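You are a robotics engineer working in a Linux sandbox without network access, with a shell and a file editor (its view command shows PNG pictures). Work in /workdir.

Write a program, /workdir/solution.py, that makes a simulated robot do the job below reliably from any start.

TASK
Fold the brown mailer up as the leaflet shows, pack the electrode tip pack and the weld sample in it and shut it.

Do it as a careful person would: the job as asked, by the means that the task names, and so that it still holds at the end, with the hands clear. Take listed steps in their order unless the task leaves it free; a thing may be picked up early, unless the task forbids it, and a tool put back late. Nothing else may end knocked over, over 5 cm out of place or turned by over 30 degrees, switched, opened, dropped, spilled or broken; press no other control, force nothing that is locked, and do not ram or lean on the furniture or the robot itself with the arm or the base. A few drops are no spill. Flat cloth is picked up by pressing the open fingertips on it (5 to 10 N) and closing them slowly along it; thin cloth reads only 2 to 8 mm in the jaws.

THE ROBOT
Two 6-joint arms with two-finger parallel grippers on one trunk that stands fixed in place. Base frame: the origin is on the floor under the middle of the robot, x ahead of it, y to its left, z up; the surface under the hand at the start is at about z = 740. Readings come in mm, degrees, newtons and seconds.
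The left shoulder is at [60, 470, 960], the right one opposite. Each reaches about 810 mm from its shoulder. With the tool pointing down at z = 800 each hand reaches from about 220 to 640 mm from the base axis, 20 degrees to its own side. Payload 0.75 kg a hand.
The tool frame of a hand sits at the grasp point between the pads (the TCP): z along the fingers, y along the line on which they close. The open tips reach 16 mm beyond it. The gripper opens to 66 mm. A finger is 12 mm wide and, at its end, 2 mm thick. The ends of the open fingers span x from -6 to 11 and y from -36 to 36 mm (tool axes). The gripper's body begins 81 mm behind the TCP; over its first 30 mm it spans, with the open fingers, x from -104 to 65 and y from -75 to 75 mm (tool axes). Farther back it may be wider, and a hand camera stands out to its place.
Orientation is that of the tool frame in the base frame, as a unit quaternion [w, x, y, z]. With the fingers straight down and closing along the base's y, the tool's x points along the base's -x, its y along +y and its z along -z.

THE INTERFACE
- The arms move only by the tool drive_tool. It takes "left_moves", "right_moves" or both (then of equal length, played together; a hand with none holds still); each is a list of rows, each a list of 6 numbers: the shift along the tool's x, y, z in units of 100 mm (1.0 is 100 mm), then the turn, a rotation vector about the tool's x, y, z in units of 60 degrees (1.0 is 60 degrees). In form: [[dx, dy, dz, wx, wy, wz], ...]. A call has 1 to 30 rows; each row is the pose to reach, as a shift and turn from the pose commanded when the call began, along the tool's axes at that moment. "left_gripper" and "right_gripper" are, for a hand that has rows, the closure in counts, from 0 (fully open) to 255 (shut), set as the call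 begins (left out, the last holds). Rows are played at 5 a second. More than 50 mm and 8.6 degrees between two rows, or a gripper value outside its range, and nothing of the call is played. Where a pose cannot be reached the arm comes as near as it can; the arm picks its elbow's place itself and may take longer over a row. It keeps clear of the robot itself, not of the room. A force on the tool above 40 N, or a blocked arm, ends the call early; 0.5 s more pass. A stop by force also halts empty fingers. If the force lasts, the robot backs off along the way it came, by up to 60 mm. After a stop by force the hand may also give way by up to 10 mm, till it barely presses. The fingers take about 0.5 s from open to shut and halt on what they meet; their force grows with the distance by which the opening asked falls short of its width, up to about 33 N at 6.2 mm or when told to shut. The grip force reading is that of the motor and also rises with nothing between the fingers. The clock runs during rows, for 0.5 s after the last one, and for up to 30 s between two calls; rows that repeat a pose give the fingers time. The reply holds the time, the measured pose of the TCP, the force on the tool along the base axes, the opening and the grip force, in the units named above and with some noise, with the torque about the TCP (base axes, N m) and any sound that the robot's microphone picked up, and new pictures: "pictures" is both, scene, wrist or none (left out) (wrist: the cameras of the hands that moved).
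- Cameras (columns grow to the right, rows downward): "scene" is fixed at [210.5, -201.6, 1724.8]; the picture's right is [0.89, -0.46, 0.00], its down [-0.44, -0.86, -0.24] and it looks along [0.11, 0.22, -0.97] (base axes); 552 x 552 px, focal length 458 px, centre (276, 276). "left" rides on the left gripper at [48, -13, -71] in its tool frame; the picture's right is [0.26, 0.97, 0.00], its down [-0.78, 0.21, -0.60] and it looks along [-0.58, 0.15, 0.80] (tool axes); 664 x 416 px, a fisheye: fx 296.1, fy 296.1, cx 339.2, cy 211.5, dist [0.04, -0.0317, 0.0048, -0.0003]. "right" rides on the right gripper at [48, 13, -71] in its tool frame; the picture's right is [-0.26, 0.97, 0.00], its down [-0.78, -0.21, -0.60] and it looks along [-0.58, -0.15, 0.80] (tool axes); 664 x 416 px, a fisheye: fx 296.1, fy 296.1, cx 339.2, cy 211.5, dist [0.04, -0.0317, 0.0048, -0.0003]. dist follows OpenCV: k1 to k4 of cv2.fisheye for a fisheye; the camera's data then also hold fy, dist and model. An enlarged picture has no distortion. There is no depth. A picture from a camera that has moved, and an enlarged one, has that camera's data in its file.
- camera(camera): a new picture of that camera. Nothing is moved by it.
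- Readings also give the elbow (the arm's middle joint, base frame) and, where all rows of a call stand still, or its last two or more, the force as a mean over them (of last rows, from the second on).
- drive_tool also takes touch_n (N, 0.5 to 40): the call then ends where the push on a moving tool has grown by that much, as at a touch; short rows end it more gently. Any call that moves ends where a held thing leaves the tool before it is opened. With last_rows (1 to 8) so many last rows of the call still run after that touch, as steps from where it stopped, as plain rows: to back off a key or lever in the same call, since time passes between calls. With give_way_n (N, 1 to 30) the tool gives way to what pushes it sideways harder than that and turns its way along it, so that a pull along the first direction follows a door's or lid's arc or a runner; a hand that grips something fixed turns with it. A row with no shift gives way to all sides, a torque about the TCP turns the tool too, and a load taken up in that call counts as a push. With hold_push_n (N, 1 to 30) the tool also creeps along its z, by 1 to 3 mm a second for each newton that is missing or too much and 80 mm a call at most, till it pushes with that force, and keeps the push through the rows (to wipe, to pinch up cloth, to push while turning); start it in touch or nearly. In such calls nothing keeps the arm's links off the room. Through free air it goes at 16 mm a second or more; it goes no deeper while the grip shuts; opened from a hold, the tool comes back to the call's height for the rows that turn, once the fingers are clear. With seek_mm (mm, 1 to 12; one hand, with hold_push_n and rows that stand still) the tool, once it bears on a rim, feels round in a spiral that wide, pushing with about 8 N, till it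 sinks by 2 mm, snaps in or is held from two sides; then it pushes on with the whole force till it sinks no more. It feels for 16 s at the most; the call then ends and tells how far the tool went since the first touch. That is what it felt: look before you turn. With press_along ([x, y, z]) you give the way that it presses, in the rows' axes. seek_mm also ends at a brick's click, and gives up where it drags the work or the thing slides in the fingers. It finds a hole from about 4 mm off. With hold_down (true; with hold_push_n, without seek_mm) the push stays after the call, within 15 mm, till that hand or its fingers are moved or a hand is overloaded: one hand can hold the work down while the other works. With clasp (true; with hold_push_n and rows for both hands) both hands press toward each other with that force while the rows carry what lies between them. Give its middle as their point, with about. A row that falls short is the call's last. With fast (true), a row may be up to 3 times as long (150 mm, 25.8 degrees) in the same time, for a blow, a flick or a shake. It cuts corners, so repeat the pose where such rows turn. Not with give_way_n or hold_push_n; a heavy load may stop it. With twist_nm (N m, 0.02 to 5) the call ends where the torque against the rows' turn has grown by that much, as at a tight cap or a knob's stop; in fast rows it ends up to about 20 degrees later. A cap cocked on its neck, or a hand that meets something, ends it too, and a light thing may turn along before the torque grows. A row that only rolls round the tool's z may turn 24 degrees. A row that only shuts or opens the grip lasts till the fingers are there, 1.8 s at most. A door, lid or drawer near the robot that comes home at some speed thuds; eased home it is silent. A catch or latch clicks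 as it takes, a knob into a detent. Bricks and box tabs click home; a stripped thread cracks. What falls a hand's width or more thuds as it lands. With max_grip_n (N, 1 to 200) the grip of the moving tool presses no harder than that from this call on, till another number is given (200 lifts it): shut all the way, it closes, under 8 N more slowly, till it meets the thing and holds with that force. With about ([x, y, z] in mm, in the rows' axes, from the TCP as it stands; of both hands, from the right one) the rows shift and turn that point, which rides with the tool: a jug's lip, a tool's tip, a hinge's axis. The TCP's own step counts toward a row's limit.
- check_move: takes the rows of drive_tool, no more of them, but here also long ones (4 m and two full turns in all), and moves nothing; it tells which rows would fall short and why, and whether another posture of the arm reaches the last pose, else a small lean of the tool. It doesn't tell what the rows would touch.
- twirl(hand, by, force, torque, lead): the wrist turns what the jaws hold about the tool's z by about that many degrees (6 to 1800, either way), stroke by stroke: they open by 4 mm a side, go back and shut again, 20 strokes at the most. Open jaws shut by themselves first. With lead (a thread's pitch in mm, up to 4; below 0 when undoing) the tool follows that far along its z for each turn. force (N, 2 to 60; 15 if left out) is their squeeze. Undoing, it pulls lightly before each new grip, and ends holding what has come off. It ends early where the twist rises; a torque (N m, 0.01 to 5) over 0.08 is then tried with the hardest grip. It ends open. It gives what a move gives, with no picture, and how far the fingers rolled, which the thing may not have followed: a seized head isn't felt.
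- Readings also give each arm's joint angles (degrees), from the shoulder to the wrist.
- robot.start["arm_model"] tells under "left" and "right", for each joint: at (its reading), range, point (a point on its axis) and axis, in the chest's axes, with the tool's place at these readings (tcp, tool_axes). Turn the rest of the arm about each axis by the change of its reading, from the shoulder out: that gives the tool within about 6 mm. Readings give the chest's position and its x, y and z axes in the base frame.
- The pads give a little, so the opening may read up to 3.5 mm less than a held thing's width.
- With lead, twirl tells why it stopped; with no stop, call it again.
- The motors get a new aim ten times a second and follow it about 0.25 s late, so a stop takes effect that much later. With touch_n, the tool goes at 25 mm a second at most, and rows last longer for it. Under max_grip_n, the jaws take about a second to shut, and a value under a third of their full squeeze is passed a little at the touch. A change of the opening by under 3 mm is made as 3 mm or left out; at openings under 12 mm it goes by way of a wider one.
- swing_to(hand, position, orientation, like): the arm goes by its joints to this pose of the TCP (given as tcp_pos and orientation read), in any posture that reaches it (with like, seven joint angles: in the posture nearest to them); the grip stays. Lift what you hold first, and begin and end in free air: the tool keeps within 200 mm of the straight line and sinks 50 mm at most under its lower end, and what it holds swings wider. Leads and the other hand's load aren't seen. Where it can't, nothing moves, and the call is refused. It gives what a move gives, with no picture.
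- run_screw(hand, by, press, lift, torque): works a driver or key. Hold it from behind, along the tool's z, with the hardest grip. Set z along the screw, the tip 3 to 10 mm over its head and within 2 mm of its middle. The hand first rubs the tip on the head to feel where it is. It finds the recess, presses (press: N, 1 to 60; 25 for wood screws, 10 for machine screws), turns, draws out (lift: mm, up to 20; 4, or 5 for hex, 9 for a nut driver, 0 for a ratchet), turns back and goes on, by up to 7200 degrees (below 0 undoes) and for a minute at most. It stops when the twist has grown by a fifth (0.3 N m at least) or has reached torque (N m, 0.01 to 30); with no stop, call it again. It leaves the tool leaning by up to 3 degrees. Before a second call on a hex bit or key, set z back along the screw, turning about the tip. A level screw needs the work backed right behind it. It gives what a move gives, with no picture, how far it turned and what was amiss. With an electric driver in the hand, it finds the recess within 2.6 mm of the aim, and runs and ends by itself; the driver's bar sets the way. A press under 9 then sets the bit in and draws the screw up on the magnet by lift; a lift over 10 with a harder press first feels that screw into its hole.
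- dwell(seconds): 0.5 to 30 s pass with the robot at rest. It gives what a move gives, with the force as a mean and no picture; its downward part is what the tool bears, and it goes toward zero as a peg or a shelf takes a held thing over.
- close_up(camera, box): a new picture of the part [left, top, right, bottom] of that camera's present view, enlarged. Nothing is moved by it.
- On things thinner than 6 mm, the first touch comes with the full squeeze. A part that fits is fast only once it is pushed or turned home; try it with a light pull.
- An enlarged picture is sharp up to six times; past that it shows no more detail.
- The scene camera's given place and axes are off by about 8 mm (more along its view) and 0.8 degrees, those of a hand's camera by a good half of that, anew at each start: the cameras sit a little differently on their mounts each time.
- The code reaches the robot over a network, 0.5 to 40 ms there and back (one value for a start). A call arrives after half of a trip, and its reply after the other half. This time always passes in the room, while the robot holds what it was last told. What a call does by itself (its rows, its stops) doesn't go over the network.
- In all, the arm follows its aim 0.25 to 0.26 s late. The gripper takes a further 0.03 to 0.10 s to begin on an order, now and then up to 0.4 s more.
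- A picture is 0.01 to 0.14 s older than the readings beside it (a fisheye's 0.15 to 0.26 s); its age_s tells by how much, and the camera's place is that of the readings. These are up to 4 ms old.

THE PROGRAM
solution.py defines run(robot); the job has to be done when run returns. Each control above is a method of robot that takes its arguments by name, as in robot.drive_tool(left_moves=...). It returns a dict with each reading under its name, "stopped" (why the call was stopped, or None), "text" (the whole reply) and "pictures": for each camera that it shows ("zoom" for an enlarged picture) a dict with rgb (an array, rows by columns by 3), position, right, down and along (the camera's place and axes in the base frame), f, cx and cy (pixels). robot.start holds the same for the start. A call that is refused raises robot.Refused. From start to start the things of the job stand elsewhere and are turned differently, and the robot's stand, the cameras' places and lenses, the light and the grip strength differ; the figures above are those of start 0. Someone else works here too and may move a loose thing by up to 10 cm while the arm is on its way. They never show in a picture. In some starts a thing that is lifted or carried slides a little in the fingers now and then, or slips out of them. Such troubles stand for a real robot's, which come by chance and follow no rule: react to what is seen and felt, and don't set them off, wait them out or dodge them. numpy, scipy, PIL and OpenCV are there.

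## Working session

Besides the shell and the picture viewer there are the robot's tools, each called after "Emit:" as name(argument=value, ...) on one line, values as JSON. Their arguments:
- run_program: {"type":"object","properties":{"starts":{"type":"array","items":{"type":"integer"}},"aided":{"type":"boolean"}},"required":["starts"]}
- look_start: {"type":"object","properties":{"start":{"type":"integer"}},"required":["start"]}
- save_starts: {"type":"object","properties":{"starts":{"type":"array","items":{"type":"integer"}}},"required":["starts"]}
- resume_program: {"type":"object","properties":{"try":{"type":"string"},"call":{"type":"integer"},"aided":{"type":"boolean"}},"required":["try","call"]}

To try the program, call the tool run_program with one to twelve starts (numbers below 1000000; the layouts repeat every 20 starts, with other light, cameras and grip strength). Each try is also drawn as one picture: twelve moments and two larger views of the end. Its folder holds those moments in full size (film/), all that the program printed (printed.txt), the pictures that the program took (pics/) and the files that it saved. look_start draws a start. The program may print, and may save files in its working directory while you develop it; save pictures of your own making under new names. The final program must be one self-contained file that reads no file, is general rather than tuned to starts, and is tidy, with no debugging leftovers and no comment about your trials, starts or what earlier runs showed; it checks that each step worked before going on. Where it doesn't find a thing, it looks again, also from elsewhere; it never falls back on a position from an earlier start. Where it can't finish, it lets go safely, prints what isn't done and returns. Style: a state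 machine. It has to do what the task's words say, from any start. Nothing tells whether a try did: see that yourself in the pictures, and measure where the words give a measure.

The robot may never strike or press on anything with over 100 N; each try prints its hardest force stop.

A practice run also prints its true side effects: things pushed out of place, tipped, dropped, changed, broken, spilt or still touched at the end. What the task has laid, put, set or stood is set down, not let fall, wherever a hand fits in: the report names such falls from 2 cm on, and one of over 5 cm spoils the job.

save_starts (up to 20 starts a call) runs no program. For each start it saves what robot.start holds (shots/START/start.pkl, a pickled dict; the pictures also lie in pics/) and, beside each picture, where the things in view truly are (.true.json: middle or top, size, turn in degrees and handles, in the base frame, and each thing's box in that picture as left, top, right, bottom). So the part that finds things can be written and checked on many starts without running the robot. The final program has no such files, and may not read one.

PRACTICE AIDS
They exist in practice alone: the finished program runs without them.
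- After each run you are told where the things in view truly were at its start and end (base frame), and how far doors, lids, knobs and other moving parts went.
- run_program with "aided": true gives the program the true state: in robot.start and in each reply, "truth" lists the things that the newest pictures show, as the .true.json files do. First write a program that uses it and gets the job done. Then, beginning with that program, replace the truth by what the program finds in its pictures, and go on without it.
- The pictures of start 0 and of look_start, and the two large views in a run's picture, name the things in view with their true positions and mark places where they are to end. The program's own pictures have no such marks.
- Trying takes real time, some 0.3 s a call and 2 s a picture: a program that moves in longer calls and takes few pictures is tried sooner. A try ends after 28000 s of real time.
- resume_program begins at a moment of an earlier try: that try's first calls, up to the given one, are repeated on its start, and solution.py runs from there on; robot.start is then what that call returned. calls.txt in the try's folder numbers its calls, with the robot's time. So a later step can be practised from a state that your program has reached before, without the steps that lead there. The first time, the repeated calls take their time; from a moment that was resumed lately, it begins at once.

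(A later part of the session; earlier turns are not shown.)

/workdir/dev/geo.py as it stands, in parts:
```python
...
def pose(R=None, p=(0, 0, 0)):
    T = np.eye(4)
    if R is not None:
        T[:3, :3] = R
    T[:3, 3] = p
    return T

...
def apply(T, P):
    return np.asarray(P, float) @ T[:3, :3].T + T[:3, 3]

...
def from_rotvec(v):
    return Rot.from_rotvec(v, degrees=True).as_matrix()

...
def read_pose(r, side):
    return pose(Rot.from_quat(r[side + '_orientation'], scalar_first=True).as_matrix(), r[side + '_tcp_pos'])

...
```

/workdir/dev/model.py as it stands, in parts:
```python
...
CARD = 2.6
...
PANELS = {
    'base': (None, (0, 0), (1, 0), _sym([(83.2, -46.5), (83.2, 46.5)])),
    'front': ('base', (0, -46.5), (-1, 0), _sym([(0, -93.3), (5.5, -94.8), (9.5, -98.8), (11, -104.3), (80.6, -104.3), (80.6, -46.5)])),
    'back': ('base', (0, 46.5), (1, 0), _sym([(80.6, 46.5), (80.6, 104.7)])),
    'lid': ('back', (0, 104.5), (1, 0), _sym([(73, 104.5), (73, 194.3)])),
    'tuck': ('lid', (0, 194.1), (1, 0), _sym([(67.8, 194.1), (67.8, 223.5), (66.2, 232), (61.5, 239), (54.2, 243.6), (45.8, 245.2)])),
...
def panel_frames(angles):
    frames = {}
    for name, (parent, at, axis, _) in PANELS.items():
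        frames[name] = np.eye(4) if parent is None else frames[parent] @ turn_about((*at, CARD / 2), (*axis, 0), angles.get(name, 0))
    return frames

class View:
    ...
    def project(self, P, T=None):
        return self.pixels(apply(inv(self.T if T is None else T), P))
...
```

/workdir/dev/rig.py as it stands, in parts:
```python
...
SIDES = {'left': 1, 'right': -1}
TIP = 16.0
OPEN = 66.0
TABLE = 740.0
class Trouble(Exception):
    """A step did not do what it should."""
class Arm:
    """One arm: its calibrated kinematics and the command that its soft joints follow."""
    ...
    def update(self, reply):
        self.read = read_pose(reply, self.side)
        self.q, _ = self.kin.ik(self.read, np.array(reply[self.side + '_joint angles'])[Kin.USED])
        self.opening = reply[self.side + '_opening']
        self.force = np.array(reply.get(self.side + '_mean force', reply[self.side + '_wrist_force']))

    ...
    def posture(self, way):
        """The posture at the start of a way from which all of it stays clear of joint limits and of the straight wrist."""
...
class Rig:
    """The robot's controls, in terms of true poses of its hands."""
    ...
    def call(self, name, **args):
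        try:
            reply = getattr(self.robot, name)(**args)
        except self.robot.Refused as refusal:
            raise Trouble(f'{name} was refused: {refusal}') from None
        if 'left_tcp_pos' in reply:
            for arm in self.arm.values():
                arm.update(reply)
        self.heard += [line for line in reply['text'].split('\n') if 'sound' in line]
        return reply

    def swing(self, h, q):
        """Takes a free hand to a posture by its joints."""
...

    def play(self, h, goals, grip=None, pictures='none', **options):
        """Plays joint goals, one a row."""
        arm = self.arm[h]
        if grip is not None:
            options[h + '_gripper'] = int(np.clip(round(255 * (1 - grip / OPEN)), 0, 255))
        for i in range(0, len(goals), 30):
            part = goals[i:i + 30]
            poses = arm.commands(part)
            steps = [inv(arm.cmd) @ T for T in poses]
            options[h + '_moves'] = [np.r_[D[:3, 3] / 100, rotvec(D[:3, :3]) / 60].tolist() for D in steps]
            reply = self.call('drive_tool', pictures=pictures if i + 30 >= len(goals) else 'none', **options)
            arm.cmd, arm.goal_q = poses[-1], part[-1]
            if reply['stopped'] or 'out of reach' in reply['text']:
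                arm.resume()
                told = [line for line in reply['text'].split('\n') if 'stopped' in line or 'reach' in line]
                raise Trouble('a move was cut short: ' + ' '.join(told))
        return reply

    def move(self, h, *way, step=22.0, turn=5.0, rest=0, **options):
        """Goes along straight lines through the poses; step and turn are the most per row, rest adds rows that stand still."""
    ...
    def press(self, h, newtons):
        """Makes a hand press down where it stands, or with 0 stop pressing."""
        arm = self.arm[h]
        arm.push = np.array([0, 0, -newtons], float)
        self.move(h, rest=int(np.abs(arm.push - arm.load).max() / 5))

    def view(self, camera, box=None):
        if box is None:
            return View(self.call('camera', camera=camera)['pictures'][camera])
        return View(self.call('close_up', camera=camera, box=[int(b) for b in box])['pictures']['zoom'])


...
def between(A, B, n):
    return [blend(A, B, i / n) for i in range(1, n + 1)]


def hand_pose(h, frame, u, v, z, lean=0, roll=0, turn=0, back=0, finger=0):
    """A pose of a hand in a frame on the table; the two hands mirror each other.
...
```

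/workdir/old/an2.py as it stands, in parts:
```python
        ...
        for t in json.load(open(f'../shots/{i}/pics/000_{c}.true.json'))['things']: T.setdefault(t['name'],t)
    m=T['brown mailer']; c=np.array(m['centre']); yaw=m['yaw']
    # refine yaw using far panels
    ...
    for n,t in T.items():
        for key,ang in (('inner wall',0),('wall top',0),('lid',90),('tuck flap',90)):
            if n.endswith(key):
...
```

```bash
cd /workdir/dev && cat > job.py <<'E'
from rig import *

# ---------------------------------------------------------------- the job

BENCH = pose(None, [0, 0, TABLE])
OTHER = {'left': 'right', 'right': 'left'}
WORK_X = 380.0


def yaw_of(T):
    return np.degrees(np.arctan2(T[1, 0], T[0, 0]))


def wrap(angle, period=360):
    return (angle + period / 2) % period - period / 2


def flat(x, y, yaw, z=TABLE):
    return pose(rot([0, 0, 1], yaw), [x, y, z])


def raised(T, by):
    return pose(None, [0, 0, by]) @ T


def polar(v, z, r, angle, behind=0.0):
    """The point at r from a crease (v, z) on a flap that is folded by angle from pointing outward, and behind its middle plane."""
    a = np.radians(angle)
    return v + r * np.cos(a) + behind * np.sin(a), z + r * np.sin(a) - behind * np.cos(a)


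def ramp(x, *knots):
    return float(np.interp(x, knots[0::2], knots[1::2]))


class Job:
    def __init__(self, robot):
        self.rig = Rig(robot)
        self.arm = self.rig.arm
        self.M = None
        self.shape = {}

    # ------------------------------------------------------------ moves

    def at(self, h, u, v, z, *args, **kwargs):
        """A hand pose in the mailer's frame, turned by quarters so that u points away from the robot."""
        quarter = 90 * round(yaw_of(self.M) / 90)
        return hand_pose(h, self.M @ pose(rot([0, 0, 1], -quarter)), u, v, z, *args, **kwargs)

    def begin(self, h, *way):
        """Brings a free hand to the start of a way, in a posture that suits all of it."""
        self.rig.swing(h, self.arm[h].posture(way))

    def hold_flat(self, h, u, v, lean=45):
        """Presses two fingertips on a panel that lies on the table."""
        at = lambda out, z: self.at(h, u, v + out, z, lean)
        self.exit[h] = [at(0, 30), at(60, 120)]
        self.begin(h, at(60, 120), at(0, 16))
        self.rig.move(h, at(0, 16), grip=25)
        self.rig.move(h, at(0, 6), step=4)
        self.rig.press(h, 20)

    def let_go(self, h):
        self.rig.press(h, 0)
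        self.rig.move(h, *self.exit[h])

    def lift_edge(self, h, u, edge, crease, angle):
        """Raises a panel off the table: a fingertip bears on its cut edge and takes it round the crease."""
        at = lambda v, z: self.at(h, u, v, z, 5, -90, finger=OPEN / 2)
        reach = edge - crease
        arc = [at(*polar(crease, -1.5, reach - 9 + a / 25, a)) for a in range(0, angle + 1, 5)]
        v, z = polar(crease, 0, reach + 14, angle)
        above, away = at(edge + 5, 110), [at(v, z), at(edge + 30, 110)]
        self.begin(h, above, arc[0], arc[-1], *away)
        self.rig.move(h, at(edge + 5, 10), grip=OPEN)
        self.rig.move(h, at(edge + 5, -1.5), step=3)
        self.rig.move(h, arc[0], step=2.5, rest=1)
        self.rig.move(h, *arc[1:], step=3)
        self.rig.move(h, *away)

    def scoop(self, h, u, edge, under):
        """The poses that slide the lower open finger in under a raised edge."""
        at = lambda v, z: self.at(h, u, v, z, 52, -90, finger=OPEN / 2)
        return [at(edge + 60, 110), at(edge + 8, 20), at(edge + 4, 4), at(edge - under, 4)]

    def overbend(self, h, u, crease, reach, radius, limit):
        """Folds a wall far beyond upright, so that it stands upright when let go."""
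        def at(a, finger=0):
            return self.at(h, u, *polar(crease, CARD / 2, radius(a), a, 3), 52, -90, finger=finger)
        entry = self.scoop(h, u, crease + reach, reach - radius(0))
        rise = [at(a, OPEN / 2) for a in range(15, 51, 5)]
        over = [at(a) for a in range(50, limit + 1, 5)]
        back = over[::-1] + [self.at(h, u, crease + reach + 40, 110, 52, -90)]
        self.begin(h, *entry, rise[-1], over[-1])
        self.rig.move(h, *entry[1:3], grip=OPEN)
        self.rig.move(h, entry[3], *rise, step=10)
        self.rig.move(h, over[0], grip=0, step=11)
        self.rig.move(h, *over[1:], step=12, rest=3)
        self.check('over')
        self.rig.move(h, *back[1:], step=14)

    def drag(self, goal):
        """Slides the flat blank to a goal under two fingertips that press on it."""
        options = []
        for h, k in SIDES.items():
            for spot in ((0, 0), (0, 75), (0, 150), (-45, 0), (45, 0)):
                for roll in range(0, 360, 45):
                    grasp = hand_pose('left', pose(None, [*spot, 0]), 0, 0, CARD, roll=roll)
                    A, B = self.M @ grasp, goal @ grasp
                    far = max(np.hypot(*(T[:2, 3] - [60, 470 * k])) for T in (A, B))
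                    near = min(T[0, 3] - 118 * max(T[0, 0], 0.6) for T in between(A, B, 6) + [A])
                    options.append((max(far - 500, 0) + max(260 - near, 0) * 2 + np.hypot(spot[0], spot[1] - 35) / 4, h, grasp))
        for _, h, grasp in sorted(options, key=lambda option: option[0])[:24]:
            A, B = self.M @ grasp, goal @ grasp
            try:
                self.begin(h, raised(A, 110), A, B, raised(B, 110))
            except Trouble:
                continue
            self.rig.move(h, raised(A, 12), grip=OPEN)
            self.rig.move(h, A, step=4)
            self.rig.press(h, 10)
            self.rig.move(h, B, step=12, turn=4, rest=2)
            self.rig.press(h, 0)
            self.rig.move(h, raised(B, 110))
            return h
        raise Trouble('no hand reaches the blank')

    def rest_hand(self, h):
        self.begin(h, hand_pose(h, BENCH, 350, 330, 150, roll=-90))

    def grasp_way(self, h, item, roll):
        return hand_pose('left', item, 0, 0, 3, roll=roll)

    def park(self, h, name):
        item = self.items[name]
        goal = flat(400, SIDES[h] * 350, 90)
        goal = flat(*goal[:2, 3], yaw_of(item) + wrap(90 - yaw_of(item), 180))
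        for roll in (90, -90):
            grasp = hand_pose('left', np.eye(4), 0, 0, 4, roll=roll)
            A, B = item @ grasp, goal @ grasp
            try:
                self.begin(h, raised(A, 100), A, B, raised(B, 100))
                break
            except Trouble:
                pass
        self.rig.move(h, raised(A, 25), grip=OPEN)
        self.rig.move(h, A, step=8)
        self.rig.move(h, grip=0, max_grip_n=20, rest=5)
        print(name, self.arm[h].opening)
        self.rig.move(h, raised(A, 10), raised(B, 10), B, step=14)
        self.rig.move(h, grip=OPEN, max_grip_n=200, rest=2)
        self.rig.move(h, raised(B, 100))

    # ------------------------------------------------------------ states

    def clear(self):
        self.exit = {}
        self.locate()
        self.park('left', 'weld sample')
        self.park('right', 'electrode tip pack')
        return 'turn_sideways'

    def turn_sideways(self):
        self.locate()
        self.lid_hand = 'left' if abs(wrap(yaw_of(self.M))) <= 95 else 'right'
        k = SIDES[self.lid_hand]
        self.rest_hand(self.drag(flat(WORK_X - 10, -60 * k, 90 - 90 * k)))
        return 'raise_tuck'

    def raise_tuck(self):
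        h = self.lid_hand
        self.locate()
        self.hold_flat(OTHER[h], 0, 0)
        self.locate()
        self.lift_edge(h, 0, 245.2, 194.1, 55)
        self.let_go(OTHER[h])
        self.rest_hand(OTHER[h])
        return 'raise_front'

    def raise_front(self):
        h = OTHER[self.lid_hand]
        self.locate()
        self.hold_flat(OTHER[h], 25, 38)
        self.locate()
        self.lift_edge(h, 28, 104.3, 46.5, 65)
        self.check('edge')
        self.overbend(h, 28, 46.5, 52, lambda a: 40, 155)
        self.let_go(OTHER[h])
        return 'raise_back'

    def raise_back(self):
        h = self.lid_hand
        self.locate()
        self.hold_flat(OTHER[h], 175, 22)
        self.locate()
        self.overbend(h, 0, 46.5, 196, lambda a: ramp(a, 0, 178, 50, 160, 120, 90, 150, 70), 155)
        self.let_go(OTHER[h])
        return 'turn_front'
E
cat > exp.py <<'E'
"""Development harness: checkpoints, truth, contact sheets."""
from job import *
import pickle,os,glob,cv2
np.set_printoptions(precision=1,suppress=True,linewidth=200)
class Count:
    def __init__(s,robot,n): s._r=robot; s.n=n; s.start=robot.start; s.Refused=robot.Refused; s.truth=None; s.t=0
    def __getattr__(s,k):
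        f=getattr(s._r,k)
        def g(**a):
            s.n+=1; r=f(**a); s.truth=r.get('truth') or s.truth; s.t=r.get('time',s.t); s.reply=r; return r
        return g
PICS=[]
def sheet():
    rows=[[]]
    for im in PICS[-15:]:
        if sum(i.shape[1] for i in rows[-1])+im.shape[1]>1750: rows.append([])
        rows[-1].append(im)
    rows=[np.hstack(r) for r in rows]; W=max(r.shape[1] for r in rows)
    cv2.imwrite('/workdir/view/a.png',np.vstack([np.pad(r,((0,0),(0,W-r.shape[1]),(0,0))) for r in rows]))
SHORT={'front wall':'front','back wall':'back','tuck flap':'tuck','lid':'lid'}
for s,t in (('left','L'),('right','R')):
    for a,b in (('front ear','fear'),('back ear','bear'),('lid wing','wing'),('outer wall','outer'),('wall top','top'),('inner wall','inner')): SHORT[f'{s} {a}']=b+t
def angles_of(tr): return {SHORT[t['name'][13:]]:t['now'] for t in tr or [] if 'now' in t}
def mailer_of(tr):
    m=[t for t in tr or [] if t['name']=='brown mailer']
    if not m: return None
    m=m[0]; c=np.array(m['centre']); yaw=m['yaw']; num=den=0; A=angles_of(tr)
    for t in tr:
        n=SHORT.get(t['name'][13:])
        if n and abs(m['tilt'])<1:
            F=panel_frames(A)
            if n[:-1] in('outer','top','inner') and all(abs(A.get(p+n[-1],99))<60 for p in ('outer',)) or n in('lid','tuck') and abs(A.get('back',99))<20:
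                a={'L':180,'R':0}.get(n[-1],90); v=(np.array(t['centre'])-c)[:2]; w=v@v
                num+=w*wrap(np.degrees(np.arctan2(v[1],v[0]))-a-yaw); den+=w
    return flat(c[0],c[1],yaw+(np.clip(num/den,-.5,.5) if den else 0))
class Dev(Job):
    SEE=()
    def snap(self,tag,cam='scene',size=190,at=(0,10,50)):
        rb=self.rig.robot
        if cam=='scene':
            v=View(rb.start['pictures']['scene']) if not hasattr(self,'scene') else self.scene
            p=apply(self.M,at); u=v.project(p); r=size*v.f[0]/np.linalg.norm(p-v.T[:3,3]); H,W=v.rgb.shape[:2]
            u=np.clip(u,r,[W-r,H-r]); v=self.rig.view('scene',[u[0]-r,u[1]-r,u[0]+r,u[1]+r])
        else: v=self.rig.view(cam)
        A=angles_of(rb.truth); m=[t for t in rb.truth or [] if t['name']=='brown mailer']
        print(f'[{rb.n} {rb.t:.0f}s] {tag}',*(f"{t['centre']} {t['yaw']:.0f} t{t['tilt']}" for t in m),*(f'{n}={a:.0f}' for n,a in sorted(A.items()) if abs(a)>1.5),*self.rig.heard); self.rig.heard=[]
        im=(255*(v.rgb[...,::-1]/255.)**.75).astype(np.uint8); im=cv2.resize(im,(int(im.shape[1]*350/im.shape[0]),350),interpolation=cv2.INTER_AREA)
        cv2.putText(im,tag,(5,18),0,.6,(0,255,255),2); PICS.append(im); sheet()
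    def check(self,tag,**k): self.snap(tag,**k)
    def locate(self):
        rb=self.rig.robot
        for cam in ('scene','left','right'):
            self.rig.view(cam); M=mailer_of(rb.truth)
            if not hasattr(self,'items'): self.items={}
            for t in rb.truth:
                if t['name'] in('weld sample','electrode tip pack'): self.items[t['name']]=flat(*t['centre'][:2],t['yaw'])
            if M is not None: self.M=M; self.shape.update(angles_of(rb.truth)); return
    def save(self,state):
        rb=self.rig.robot; self.rig.robot=None; self.state=state; self.n=rb.n
        pickle.dump(self,open(f'{state}.pkl','wb')); self.rig.robot=rb; print('SAVED',state,'call',rb.n)
    def go(self,state,stop=None):
        while state!=stop and state and hasattr(self,state):
            new=getattr(self,state)(); self.snap('after '+state); state=new; self.save(state)
def load(robot,run,state):
    j=pickle.load(open(glob.glob(f'/workdir/runs/{run:03d}_*/{state}.pkl')[0],'rb')); j.rig.robot=Count(robot,j.n); return j
def fresh(robot,n=0,start=None):
    j=Dev(Count(robot,n))
    if start is not None: j.scene=View(pickle.load(open(f'/workdir/shots/{start}/start.pkl','rb'))['pictures']['scene'])
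    return j
E
cat > dry.py <<'E'
"""Runs solution.py against ideal arms without physics and reports reach and clearances: python3 dry.py [start]"""
import sys,pickle,runpy,os,json,inspect
sys.path.insert(0,'/workdir/dev')
from exp import *
import exp
from scipy.spatial import cKDTree
n=int(sys.argv[1]) if len(sys.argv)>1 else 1
def box(x,y,d,s=9):
    g=[np.linspace(a,b,max(2,int(abs(b-a)/s)+1)) for a,b in (x,y,d)]; P=np.stack(np.meshgrid(*g,indexing='ij'),-1)
    m=np.ones(P.shape[:3],bool); m[1:-1,1:-1,1:-1]=0; return P[m]
def hand(h,op):
    k=SIDES[h]; F=[]
    for d in range(0,90,6):
        for x in np.linspace(ramp(d,0,-6,50,-24,66,-30,75,-22),ramp(d,0,6,50,14,66,24,75,16),5):
            for y in (ramp(d,0,0,68,6.5),ramp(d,0,2.5,50,23,70,26)): F+=[(x,op/2+y,d),(x,-op/2-y,d)]
    d4=np.array([(-118+a*.9+b*.42,y,137+a*.42-b*.9) for a in np.linspace(0,45,6) for b in np.linspace(0,28,4) for y in np.linspace(-24,24,5)])
    parts={'finger':np.array(F),'rail':np.r_[box((-24,16),(-76,76),(89,116)),box((16,28),(-76,76),(106,116))],'cam':np.r_[box((44,62),(-13*k-10,-13*k+10),(87,111)),box((16,44),(-13*k-4,-13*k+4),(98,106))],
           'd405':np.r_[d4,box((-70,-39),(-12,12),(128,150))],'wrist':np.r_[box((-39,8),(-18,18),(116,150)),box((-42,25),(-32,32),(150,235),14)]}
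    return {n:np.c_[P[:,:2],TIP-P[:,2]] for n,P in parts.items()}
def panel_points():
    out={}
    for n,(_,_,_,poly) in PANELS.items():
        c=np.array(poly,'f4'); lo,hi=c.min(0),c.max(0)
        G=[(x,y) for x in np.linspace(lo[0],hi[0],int((hi[0]-lo[0])/3)+2) for y in np.linspace(lo[1],hi[1],int((hi[1]-lo[1])/3)+2) if cv2.pointPolygonTest(c,(float(x),float(y)),True)>-.5]
        out[n]=cKDTree(np.c_[G,np.full(len(G),CARD/2)])
    return out
PP=panel_points()
class Mock:
    class Refused(Exception): pass
    def __init__(s):
        s.start=pickle.load(open(f'/workdir/shots/{n}/start.pkl','rb')); s.start['truth']=json.load(open(f'/workdir/shots/{n}/pics/000_scene.true.json'))['things']
        s.t=0; s.op={h:66 for h in SIDES}; s.want={}
    def rep(s):
        r=dict(s.start); r['pictures']=dict(r['pictures'],zoom=r['pictures']['scene']); r['time']=s.t; r['text']=''
        for h in SIDES:
            a=J.arm[h]; q=s.want.get(h,a.q); T=a.kin.fk(q)
            r[h+'_tcp_pos']=T[:3,3].tolist(); r[h+'_orientation']=Rot.from_matrix(T[:3,:3]).as_quat(scalar_first=True).tolist(); r[h+'_joint angles']=np.insert(q,2,0).tolist(); r[h+'_opening']=s.op[h]
        return r
    def drive_tool(s,**k):
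        for h in SIDES:
            if h+'_moves' in k:
                Ts=[np.eye(4)]+[pose(from_rotvec(np.array(r[3:])*60),np.array(r[:3])*100) for r in k[h+'_moves']]
                for A,B in zip(Ts,Ts[1:]):
                    d,a=gap(A,B)
                    if d>50 or a>8.6: print('! ROW TOO LONG',where(),h,d,a)
                n_=len(Ts)
                if h+'_gripper' in k: s.op[h]=66*(1-k[h+'_gripper']/255)
                clearance(h,s.goals,s.op[h])
        s.t+=n_*.2+.3
        return s.rep()
    def swing_to(s,hand,like,**k):
        a=J.arm[hand]; q=np.array(like)[Kin.USED]+a.sag; s.t+=1+np.abs(q-a.q).max()/60
        clearance(hand,list(np.linspace(a.q,q,int(np.abs(q-a.q).max()/6)+2)),s.op[hand],'~'); s.want[hand]=q; return s.rep()
    def camera(s,**k): return s.rep()
    close_up=camera
    def dwell(s,seconds): s.t+=seconds; return s.rep()
def where():
    st=[f.function for f in inspect.stack(0) if f.filename.endswith(('job.py','solution.py')) and f.function not in('<lambda>','run','begin')]
    return '/'.join(st[::-1][:2])
LOG={}
def clearance(h,goals,op,mark=''):
    a=J.arm[h]; w=where()+' '+h[0]; L=LOG.setdefault(w,{}); o=OTHER[h]
    other=cKDTree(apply(J.arm[o].goal,np.vstack(list(hand(o,m.op[o]).values()))))
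    FR={n:inv(J.M@T) for n,T in panel_frames(J.shape).items() if abs(T[2,2])<.98} if J.M is not None else {}
    def note(k,d,lim):
        if d<lim: L[mark+k]=min(L.get(mark+k,99),d)
    for q in goals:
        T=a.kin.fk(q+a.offset); note('J5',abs(q[4]),16 if not mark else -1)
        for p,P in hand(h,op).items():
            P=apply(T,P)
            if p!='finger' or mark: note(p+'-table',P[:,2].min()-740,25 if mark else 18)
            note(p+'-plate',np.linalg.norm(np.c_[np.maximum(P[:,0]-195,0),np.maximum(abs(P[:,2]-895)-17,0)],axis=1).min(),30)
            note('hands',other.query(P,distance_upper_bound=50)[0].min(),40)
            for nm,F in FR.items():
                if p!='finger' or mark or nm[:4] in('wing','lid','tuck'): note(p+'-'+nm,PP[nm].query(apply(F,P),distance_upper_bound=20)[0].min(),12)
m=Mock(); J=None
oc=Arm.commands
def cm(self,qs): m.want[self.side]=qs[-1]; m.goals=qs; return oc(self,qs)
Arm.commands=cm
AFTER={'turn_sideways':{},'raise_tuck':{'tuck':22},'raise_front':{'front':85},'raise_back':{'back':82},'turn_front':{}}
exec(open('/workdir/dev/after.py').read())
og=Dev.go
def go(self,state,stop=None):
    global J; J=self
    for h in SIDES: m.op[h]=self.arm[h].opening
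    while state!=stop and state and hasattr(self,state):
        t=m.t; new=getattr(self,state)(); self.shape.update(AFTER.get(state,{})); print(f'! {state} {m.t-t:.0f}s'); state=new
Dev.go=go
ol=Dev.locate
def loc(self):
    if self.M is None: ol(self)
Dev.locate=loc; Dev.snap=lambda *a,**k:None; Dev.save=lambda *a:None
od=Job.drag
def dg(self,goal): r=od(self,goal); self.M=goal; return r
Job.drag=dg
oi=Rig.call
def call(self,name,**k):
    global J
    if J is None:
        J=[f.frame.f_locals['self'] for f in inspect.stack(0) if isinstance(f.frame.f_locals.get('self'),Job)][0]
    return oi(self,name,**k)
Rig.call=call
os.makedirs('/tmp/dry',exist_ok=True); os.chdir('/tmp/dry')
import io,contextlib
buf=io.StringIO()
try:
    with contextlib.redirect_stdout(buf): runpy.run_path('/workdir/solution.py')['run'](m)
finally:
    print(' '.join(l for l in buf.getvalue().split('\n') if l.startswith('!')))
    for w,L in LOG.items():
        if L: print(w+':',*(f'{k}={d:.0f}' for k,d in L.items()))
E
echo "" > after.py
python3 - <<'E'
import sys,pickle
sys.path.insert(0,'/workdir/old'); sys.path.remove('') if '' in sys.path else 0
import rig
print(rig.__file__)
g=pickle.load(open('/workdir/runs/006_start1/cal.pkl','rb'))
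pickle.dump({h:(a.offset,a.mount) for h,a in g.arm.items()},open('/workdir/dev/cal1.pkl','wb'))
E
cat > ../solution.py <<'E'
import sys; sys.path.insert(0,'/workdir/dev')
from exp import *
def run(robot):
    j=fresh(robot,0,1)
    for h,(o,m) in pickle.load(open('/workdir/dev/cal1.pkl','rb')).items(): j.arm[h].offset,j.arm[h].mount=o,m
    for h in SIDES: j.rest_hand(h)
    j.go('clear')
E
time python3 dry.py
```

```text
/workdir/old/rig.py
! clear 26s ! turn_sideways 17s ! raise_tuck 28s ! raise_front 43s ! raise_back 34s
clear/park r: d405-plate=0
raise_front/lift_edge r: hands=11
raise_front/overbend r: rail-table=16
raise_back/overbend l: finger-tuck=1
real	0m3.050s
user	0m3.206s
sys	0m0.024s
```

```bash
cd /workdir/dev && cat > plate.py <<'E'
from exp import *
E={0:175,1:243,2:181,3:190,4:171,5:195,6:178,7:210,8:195,9:178,10:212,11:190,13:170,14:186,15:190,16:186,17:158,18:186,19:182}
A=[];b=[]
for n,x in E.items():
    s=pickle.load(open(f'../shots/{n}/start.pkl','rb')); c=np.array(s['pictures']['scene']['position'])
    sl=(c[0]-x)/(c[2]-740); A.append([1,-sl]); b.append(x); print(n,c,round(sl,2),x)
print(np.linalg.lstsq(np.array(A),np.array(b),rcond=None)[:2])
E
python3 plate.py; python3 - <<'E'
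import cv2,numpy as np
ims=[cv2.imread(f'/workdir/shots/{n}/pics/000_scene.png') for n in (12,11,10)]
cv2.imwrite('/workdir/view/b.png',np.hstack([(255*(cv2.resize(i,(600,600))/255.)**.6).astype('u1') for i in ims]))
E
```

```text
0 [ 210.5 -201.6 1724.8] 0.04 175
1 [-224.7 -434.3 1433.8] -0.67 243
2 [ 210.3 -204.5 1716.1] 0.03 181
3 [ 124.9  202.8 1718.2] -0.07 190
4 [ 239.3 -141.5 1786.4] 0.07 171
5 [ 168.6  -77.8 1778.6] -0.03 195
6 [  73.4  -70.3 2129.3] -0.08 178
7 [   2.4 -130.7 2044.1] -0.16 210
8 [ -23.3  110.8 2052.4] -0.17 195
9 [ 209.6  139.7 1764.3] 0.03 178
10 [-116.9  246.4 1582.4] -0.39 212
11 [ 369.7 -318.4 1795.7] 0.17 190
13 [ 268.2   19.6 1727.6] 0.1 170
14 [  83.4  -23.2 2137.8] -0.07 186
15 [ 267.9 -227.8 1743.7] 0.08 190
16 [  -4.9  182.5 1720.2] -0.19 186
17 [ 181.5   35.3 1801. ] 0.02 158
18 [ 196.6   23.9 1734.2] 0.01 186
19 [ 298.4  130.  1832.3] 0.11 182
(array([183.4,  77.4]), array([1946.]))
```

View /workdir/view/b.png

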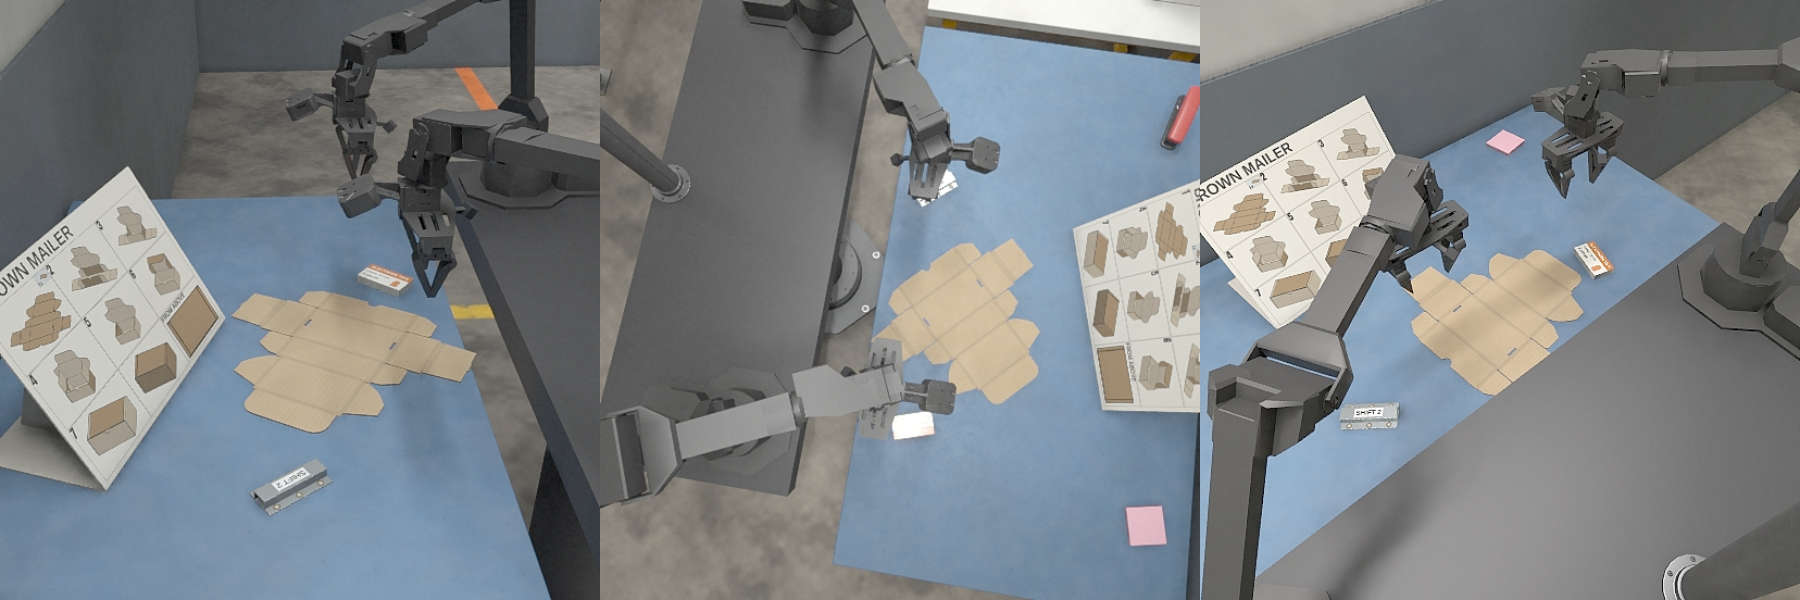

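```bash
cd /workdir; ls; ls dev runs; cat solution.py; wc -l dev/*.py; cat dev/geo.py dev/model.py
```

```text
dev
old
pics
runs
shots
solution.py
start0
view
dev:
__pycache__
after.py
cal1.pkl
dry.py
exp.py
geo.py
job.py
maps.py
model.py
plate.py
probe.py
rig.py
sil.py
vis0.py

runs:
002_start8
003_start1
004_start7
005_start7
006_start1
007_start1
008_start1
009_start1
010_start1
011_start1
012_start1
013_start1
014_start1
import sys; sys.path.insert(0,'/workdir/dev')
from exp import *
def run(robot):
    j=fresh(robot,0,1)
    for h,(o,m) in pickle.load(open('/workdir/dev/cal1.pkl','rb')).items(): j.arm[h].offset,j.arm[h].mount=o,m
    for h in SIDES: j.rest_hand(h)
    j.go('clear')
    1 dev/after.py
  111 dev/dry.py
   69 dev/exp.py
   84 dev/geo.py
  198 dev/job.py
   15 dev/maps.py
   66 dev/model.py
    7 dev/plate.py
   14 dev/probe.py
  188 dev/rig.py
   11 dev/sil.py
   53 dev/vis0.py
  817 total
import numpy as np
from scipy.spatial.transform import Rotation as Rot

def unit(v):
    v = np.asarray(v, float)
    return v / np.linalg.norm(v)

def rot(axis, deg):
    x, y, z = unit(axis)
    K = np.array([[0, -z, y], [z, 0, -x], [-y, x, 0]])
    a = np.radians(deg)
    return np.eye(3) + np.sin(a) * K + (1 - np.cos(a)) * K @ K

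def pose(R=None, p=(0, 0, 0)):
    T = np.eye(4)
    if R is not None:
        T[:3, :3] = R
    T[:3, 3] = p
    return T

def inv(T):
    return pose(T[:3, :3].T, -T[:3, :3].T @ T[:3, 3])

def apply(T, P):
    return np.asarray(P, float) @ T[:3, :3].T + T[:3, 3]

def turn_about(point, axis, deg):
    R = rot(axis, deg)
    return pose(R, np.asarray(point, float) - R @ point)

def rotvec(R):
    return Rot.from_matrix(R).as_rotvec(degrees=True)

def from_rotvec(v):
    return Rot.from_rotvec(v, degrees=True).as_matrix()

def blend(A, B, s):
    return pose(A[:3, :3] @ from_rotvec(s * rotvec(A[:3, :3].T @ B[:3, :3])), A[:3, 3] + s * (B[:3, 3] - A[:3, 3]))

def gap(A, B):
    return np.linalg.norm(A[:3, 3] - B[:3, 3]), np.linalg.norm(rotvec(A[:3, :3].T @ B[:3, :3]))

def aim(z, y):
    z = unit(z)
    y = unit(np.asarray(y, float) - z * np.dot(y, z))
    return np.column_stack([np.cross(y, z), y, z])

def read_pose(r, side):
    return pose(Rot.from_quat(r[side + '_orientation'], scalar_first=True).as_matrix(), r[side + '_tcp_pos'])

class Kin:
    USED = [0, 1, 3, 4, 5, 6]
    def __init__(self, start, side):
        m = start['arm_model'][side]
        chest = pose(np.array(start['chest axes']).T, start['chest position'])
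        self.at = np.array(m['at'])[self.USED]
        self.range = np.array(m['range'])[self.USED]
        self.point = apply(chest, np.array(m['point'])[self.USED])
        self.axis = np.array([unit(a) for a in np.array(m['axis'])[self.USED]]) @ chest[:3, :3].T
        self.home = chest @ pose(Rot.from_matrix(np.array(m['tool_axes']).T).as_matrix(), m['tcp'])
    def fk(self, q, full=False):
        T = np.eye(4)
        pts, axs = [], []
        for p, a, d in zip(self.point, self.axis, np.asarray(q) - self.at):
            pts.append(T[:3, :3] @ p + T[:3, 3])
            axs.append(T[:3, :3] @ a)
            T = T @ turn_about(p, a, d)
        T = T @ self.home
        return (T, np.array(pts), np.array(axs)) if full else T
    def jac(self, q):
        T, pts, axs = self.fk(q, True)
        return T, np.vstack([np.radians(np.cross(axs, T[:3, 3] - pts)).T, axs.T])
    def ik(self, T, q):
        q = np.array(q, float)
        W = np.array([1, 1, 1, 3, 3, 3.])
        for _ in range(60):
            C, J = self.jac(q)
            e = np.r_[T[:3, 3] - C[:3, 3], rotvec(T[:3, :3] @ C[:3, :3].T)] * W
            if np.linalg.norm(e) < 0.02:
                break
            J = J * W[:, None]
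            d = np.linalg.solve(J.T @ J + 1e-3 * np.eye(6), J.T @ e)
            q = np.clip(q + d * min(1, 20 / np.abs(d).max()), self.range[:, 0], self.range[:, 1])
        return q, np.linalg.norm(e)
from geo import *

CARD = 2.6
def _sym(half):
    return half + [(-x, y) for x, y in reversed(half) if x]
def _symy(half):
    return half + [(x, -y) for x, y in reversed(half)]
_EAR = [(80, 49.6), (118.6, 49.6), (122.6, 53.6), (122.6, 86.6), (97.6, 101.4), (80, 102.8)]
_WING = [(72, 107), (80.5, 108), (88.5, 111), (97, 116.3), (105, 123.6), (113, 133.4), (121.2, 145), (121.2, 170.2), (72, 187.2)]
# name: (parent, point on the crease, crease axis, outline in the flat blank)
PANELS = {
    'base': (None, (0, 0), (1, 0), _sym([(83.2, -46.5), (83.2, 46.5)])),
    'front': ('base', (0, -46.5), (-1, 0), _sym([(0, -93.3), (5.5, -94.8), (9.5, -98.8), (11, -104.3), (80.6, -104.3), (80.6, -46.5)])),
    'back': ('base', (0, 46.5), (1, 0), _sym([(80.6, 46.5), (80.6, 104.7)])),
    'lid': ('back', (0, 104.5), (1, 0), _sym([(73, 104.5), (73, 194.3)])),
    'tuck': ('lid', (0, 194.1), (1, 0), _sym([(67.8, 194.1), (67.8, 223.5), (66.2, 232), (61.5, 239), (54.2, 243.6), (45.8, 245.2)])),
}
for _tag, _s in (('R', 1), ('L', -1)):
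    _m = lambda pts: [(_s * x, y) for x, y in pts]
    PANELS.update({
        'fear' + _tag: ('front', (_s * 79.9, 0), (0, -_s), _m([(x, -y) for x, y in _EAR])),
        'bear' + _tag: ('back', (_s * 79.9, 0), (0, -_s), _m(_EAR)),
        'wing' + _tag: ('lid', (_s * 72, 0), (0, -_s), _m(_WING)),
        'outer' + _tag: ('base', (_s * 83.2, 0), (0, -_s), _m(_symy([(83.2, 46.6), (89, 47.9), (142.2, 47.9)]))),
        'top' + _tag: ('outer' + _tag, (_s * 141.3, 0), (0, -_s), _m(_symy([(141.3, 43.9), (148.1, 43.6)]))),
        'inner' + _tag: ('top' + _tag, (_s * 148.1, 0), (0, -_s), _m(_symy([(148.1, 43.6), (204.6, 40.8), (204.6, 9.6), (207.6, 8)]))),
    })

def panel_frames(angles):
    frames = {}
    for name, (parent, at, axis, _) in PANELS.items():
        frames[name] = np.eye(4) if parent is None else frames[parent] @ turn_about((*at, CARD / 2), (*axis, 0), angles.get(name, 0))
    return frames

class View:
    def __init__(self, pic):
        self.rgb = pic['rgb']
        self.T = pose(Rot.from_matrix(np.array([pic['right'], pic['down'], pic['along']]).T).as_matrix(), pic['position'])
        self.f = np.array([pic['f'], pic.get('fy', pic['f'])])
        self.c = np.array([pic['cx'], pic['cy']]) - 0.5
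        self.k = pic.get('dist') if pic.get('model') == 'fisheye' else None
        self.radial = pic.get('dist') if self.k is None else None
    def pixels(self, Q):
        if self.k is None:
            return Q[..., :2] / np.maximum(Q[..., 2:], 1e-3) * self.f + self.c
        r = np.hypot(Q[..., 0], Q[..., 1]) + 1e-9
        t = np.minimum(np.arctan2(r, Q[..., 2]), 1.6)
        k, t2 = self.k, t * t
        return Q[..., :2] * (t * (1 + t2 * (k[0] + t2 * (k[1] + t2 * (k[2] + t2 * k[3])))) / r)[..., None] * self.f + self.c
    def project(self, P, T=None):
        return self.pixels(apply(inv(self.T if T is None else T), P))
    def rays(self, uv):
        m = (np.asarray(uv, float) - self.c) / self.f
        if self.k is None:
            d = np.concatenate([m, np.ones_like(m[..., :1])], -1)
        else:
            rd = np.linalg.norm(m, axis=-1) + 1e-9
            t, k = rd.copy(), self.k
            for _ in range(8):
                t2 = t * t
                t = rd / (1 + t2 * (k[0] + t2 * (k[1] + t2 * (k[2] + t2 * k[3]))))
            d = np.concatenate([m * (np.sin(t) / rd)[..., None], np.cos(t)[..., None]], -1)
        return d @ self.T[:3, :3].T
    def on_plane(self, uv, z):
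        d = self.rays(uv)
        return self.T[:3, 3] + d * ((z - self.T[2, 3]) / d[..., 2])[..., None]
```

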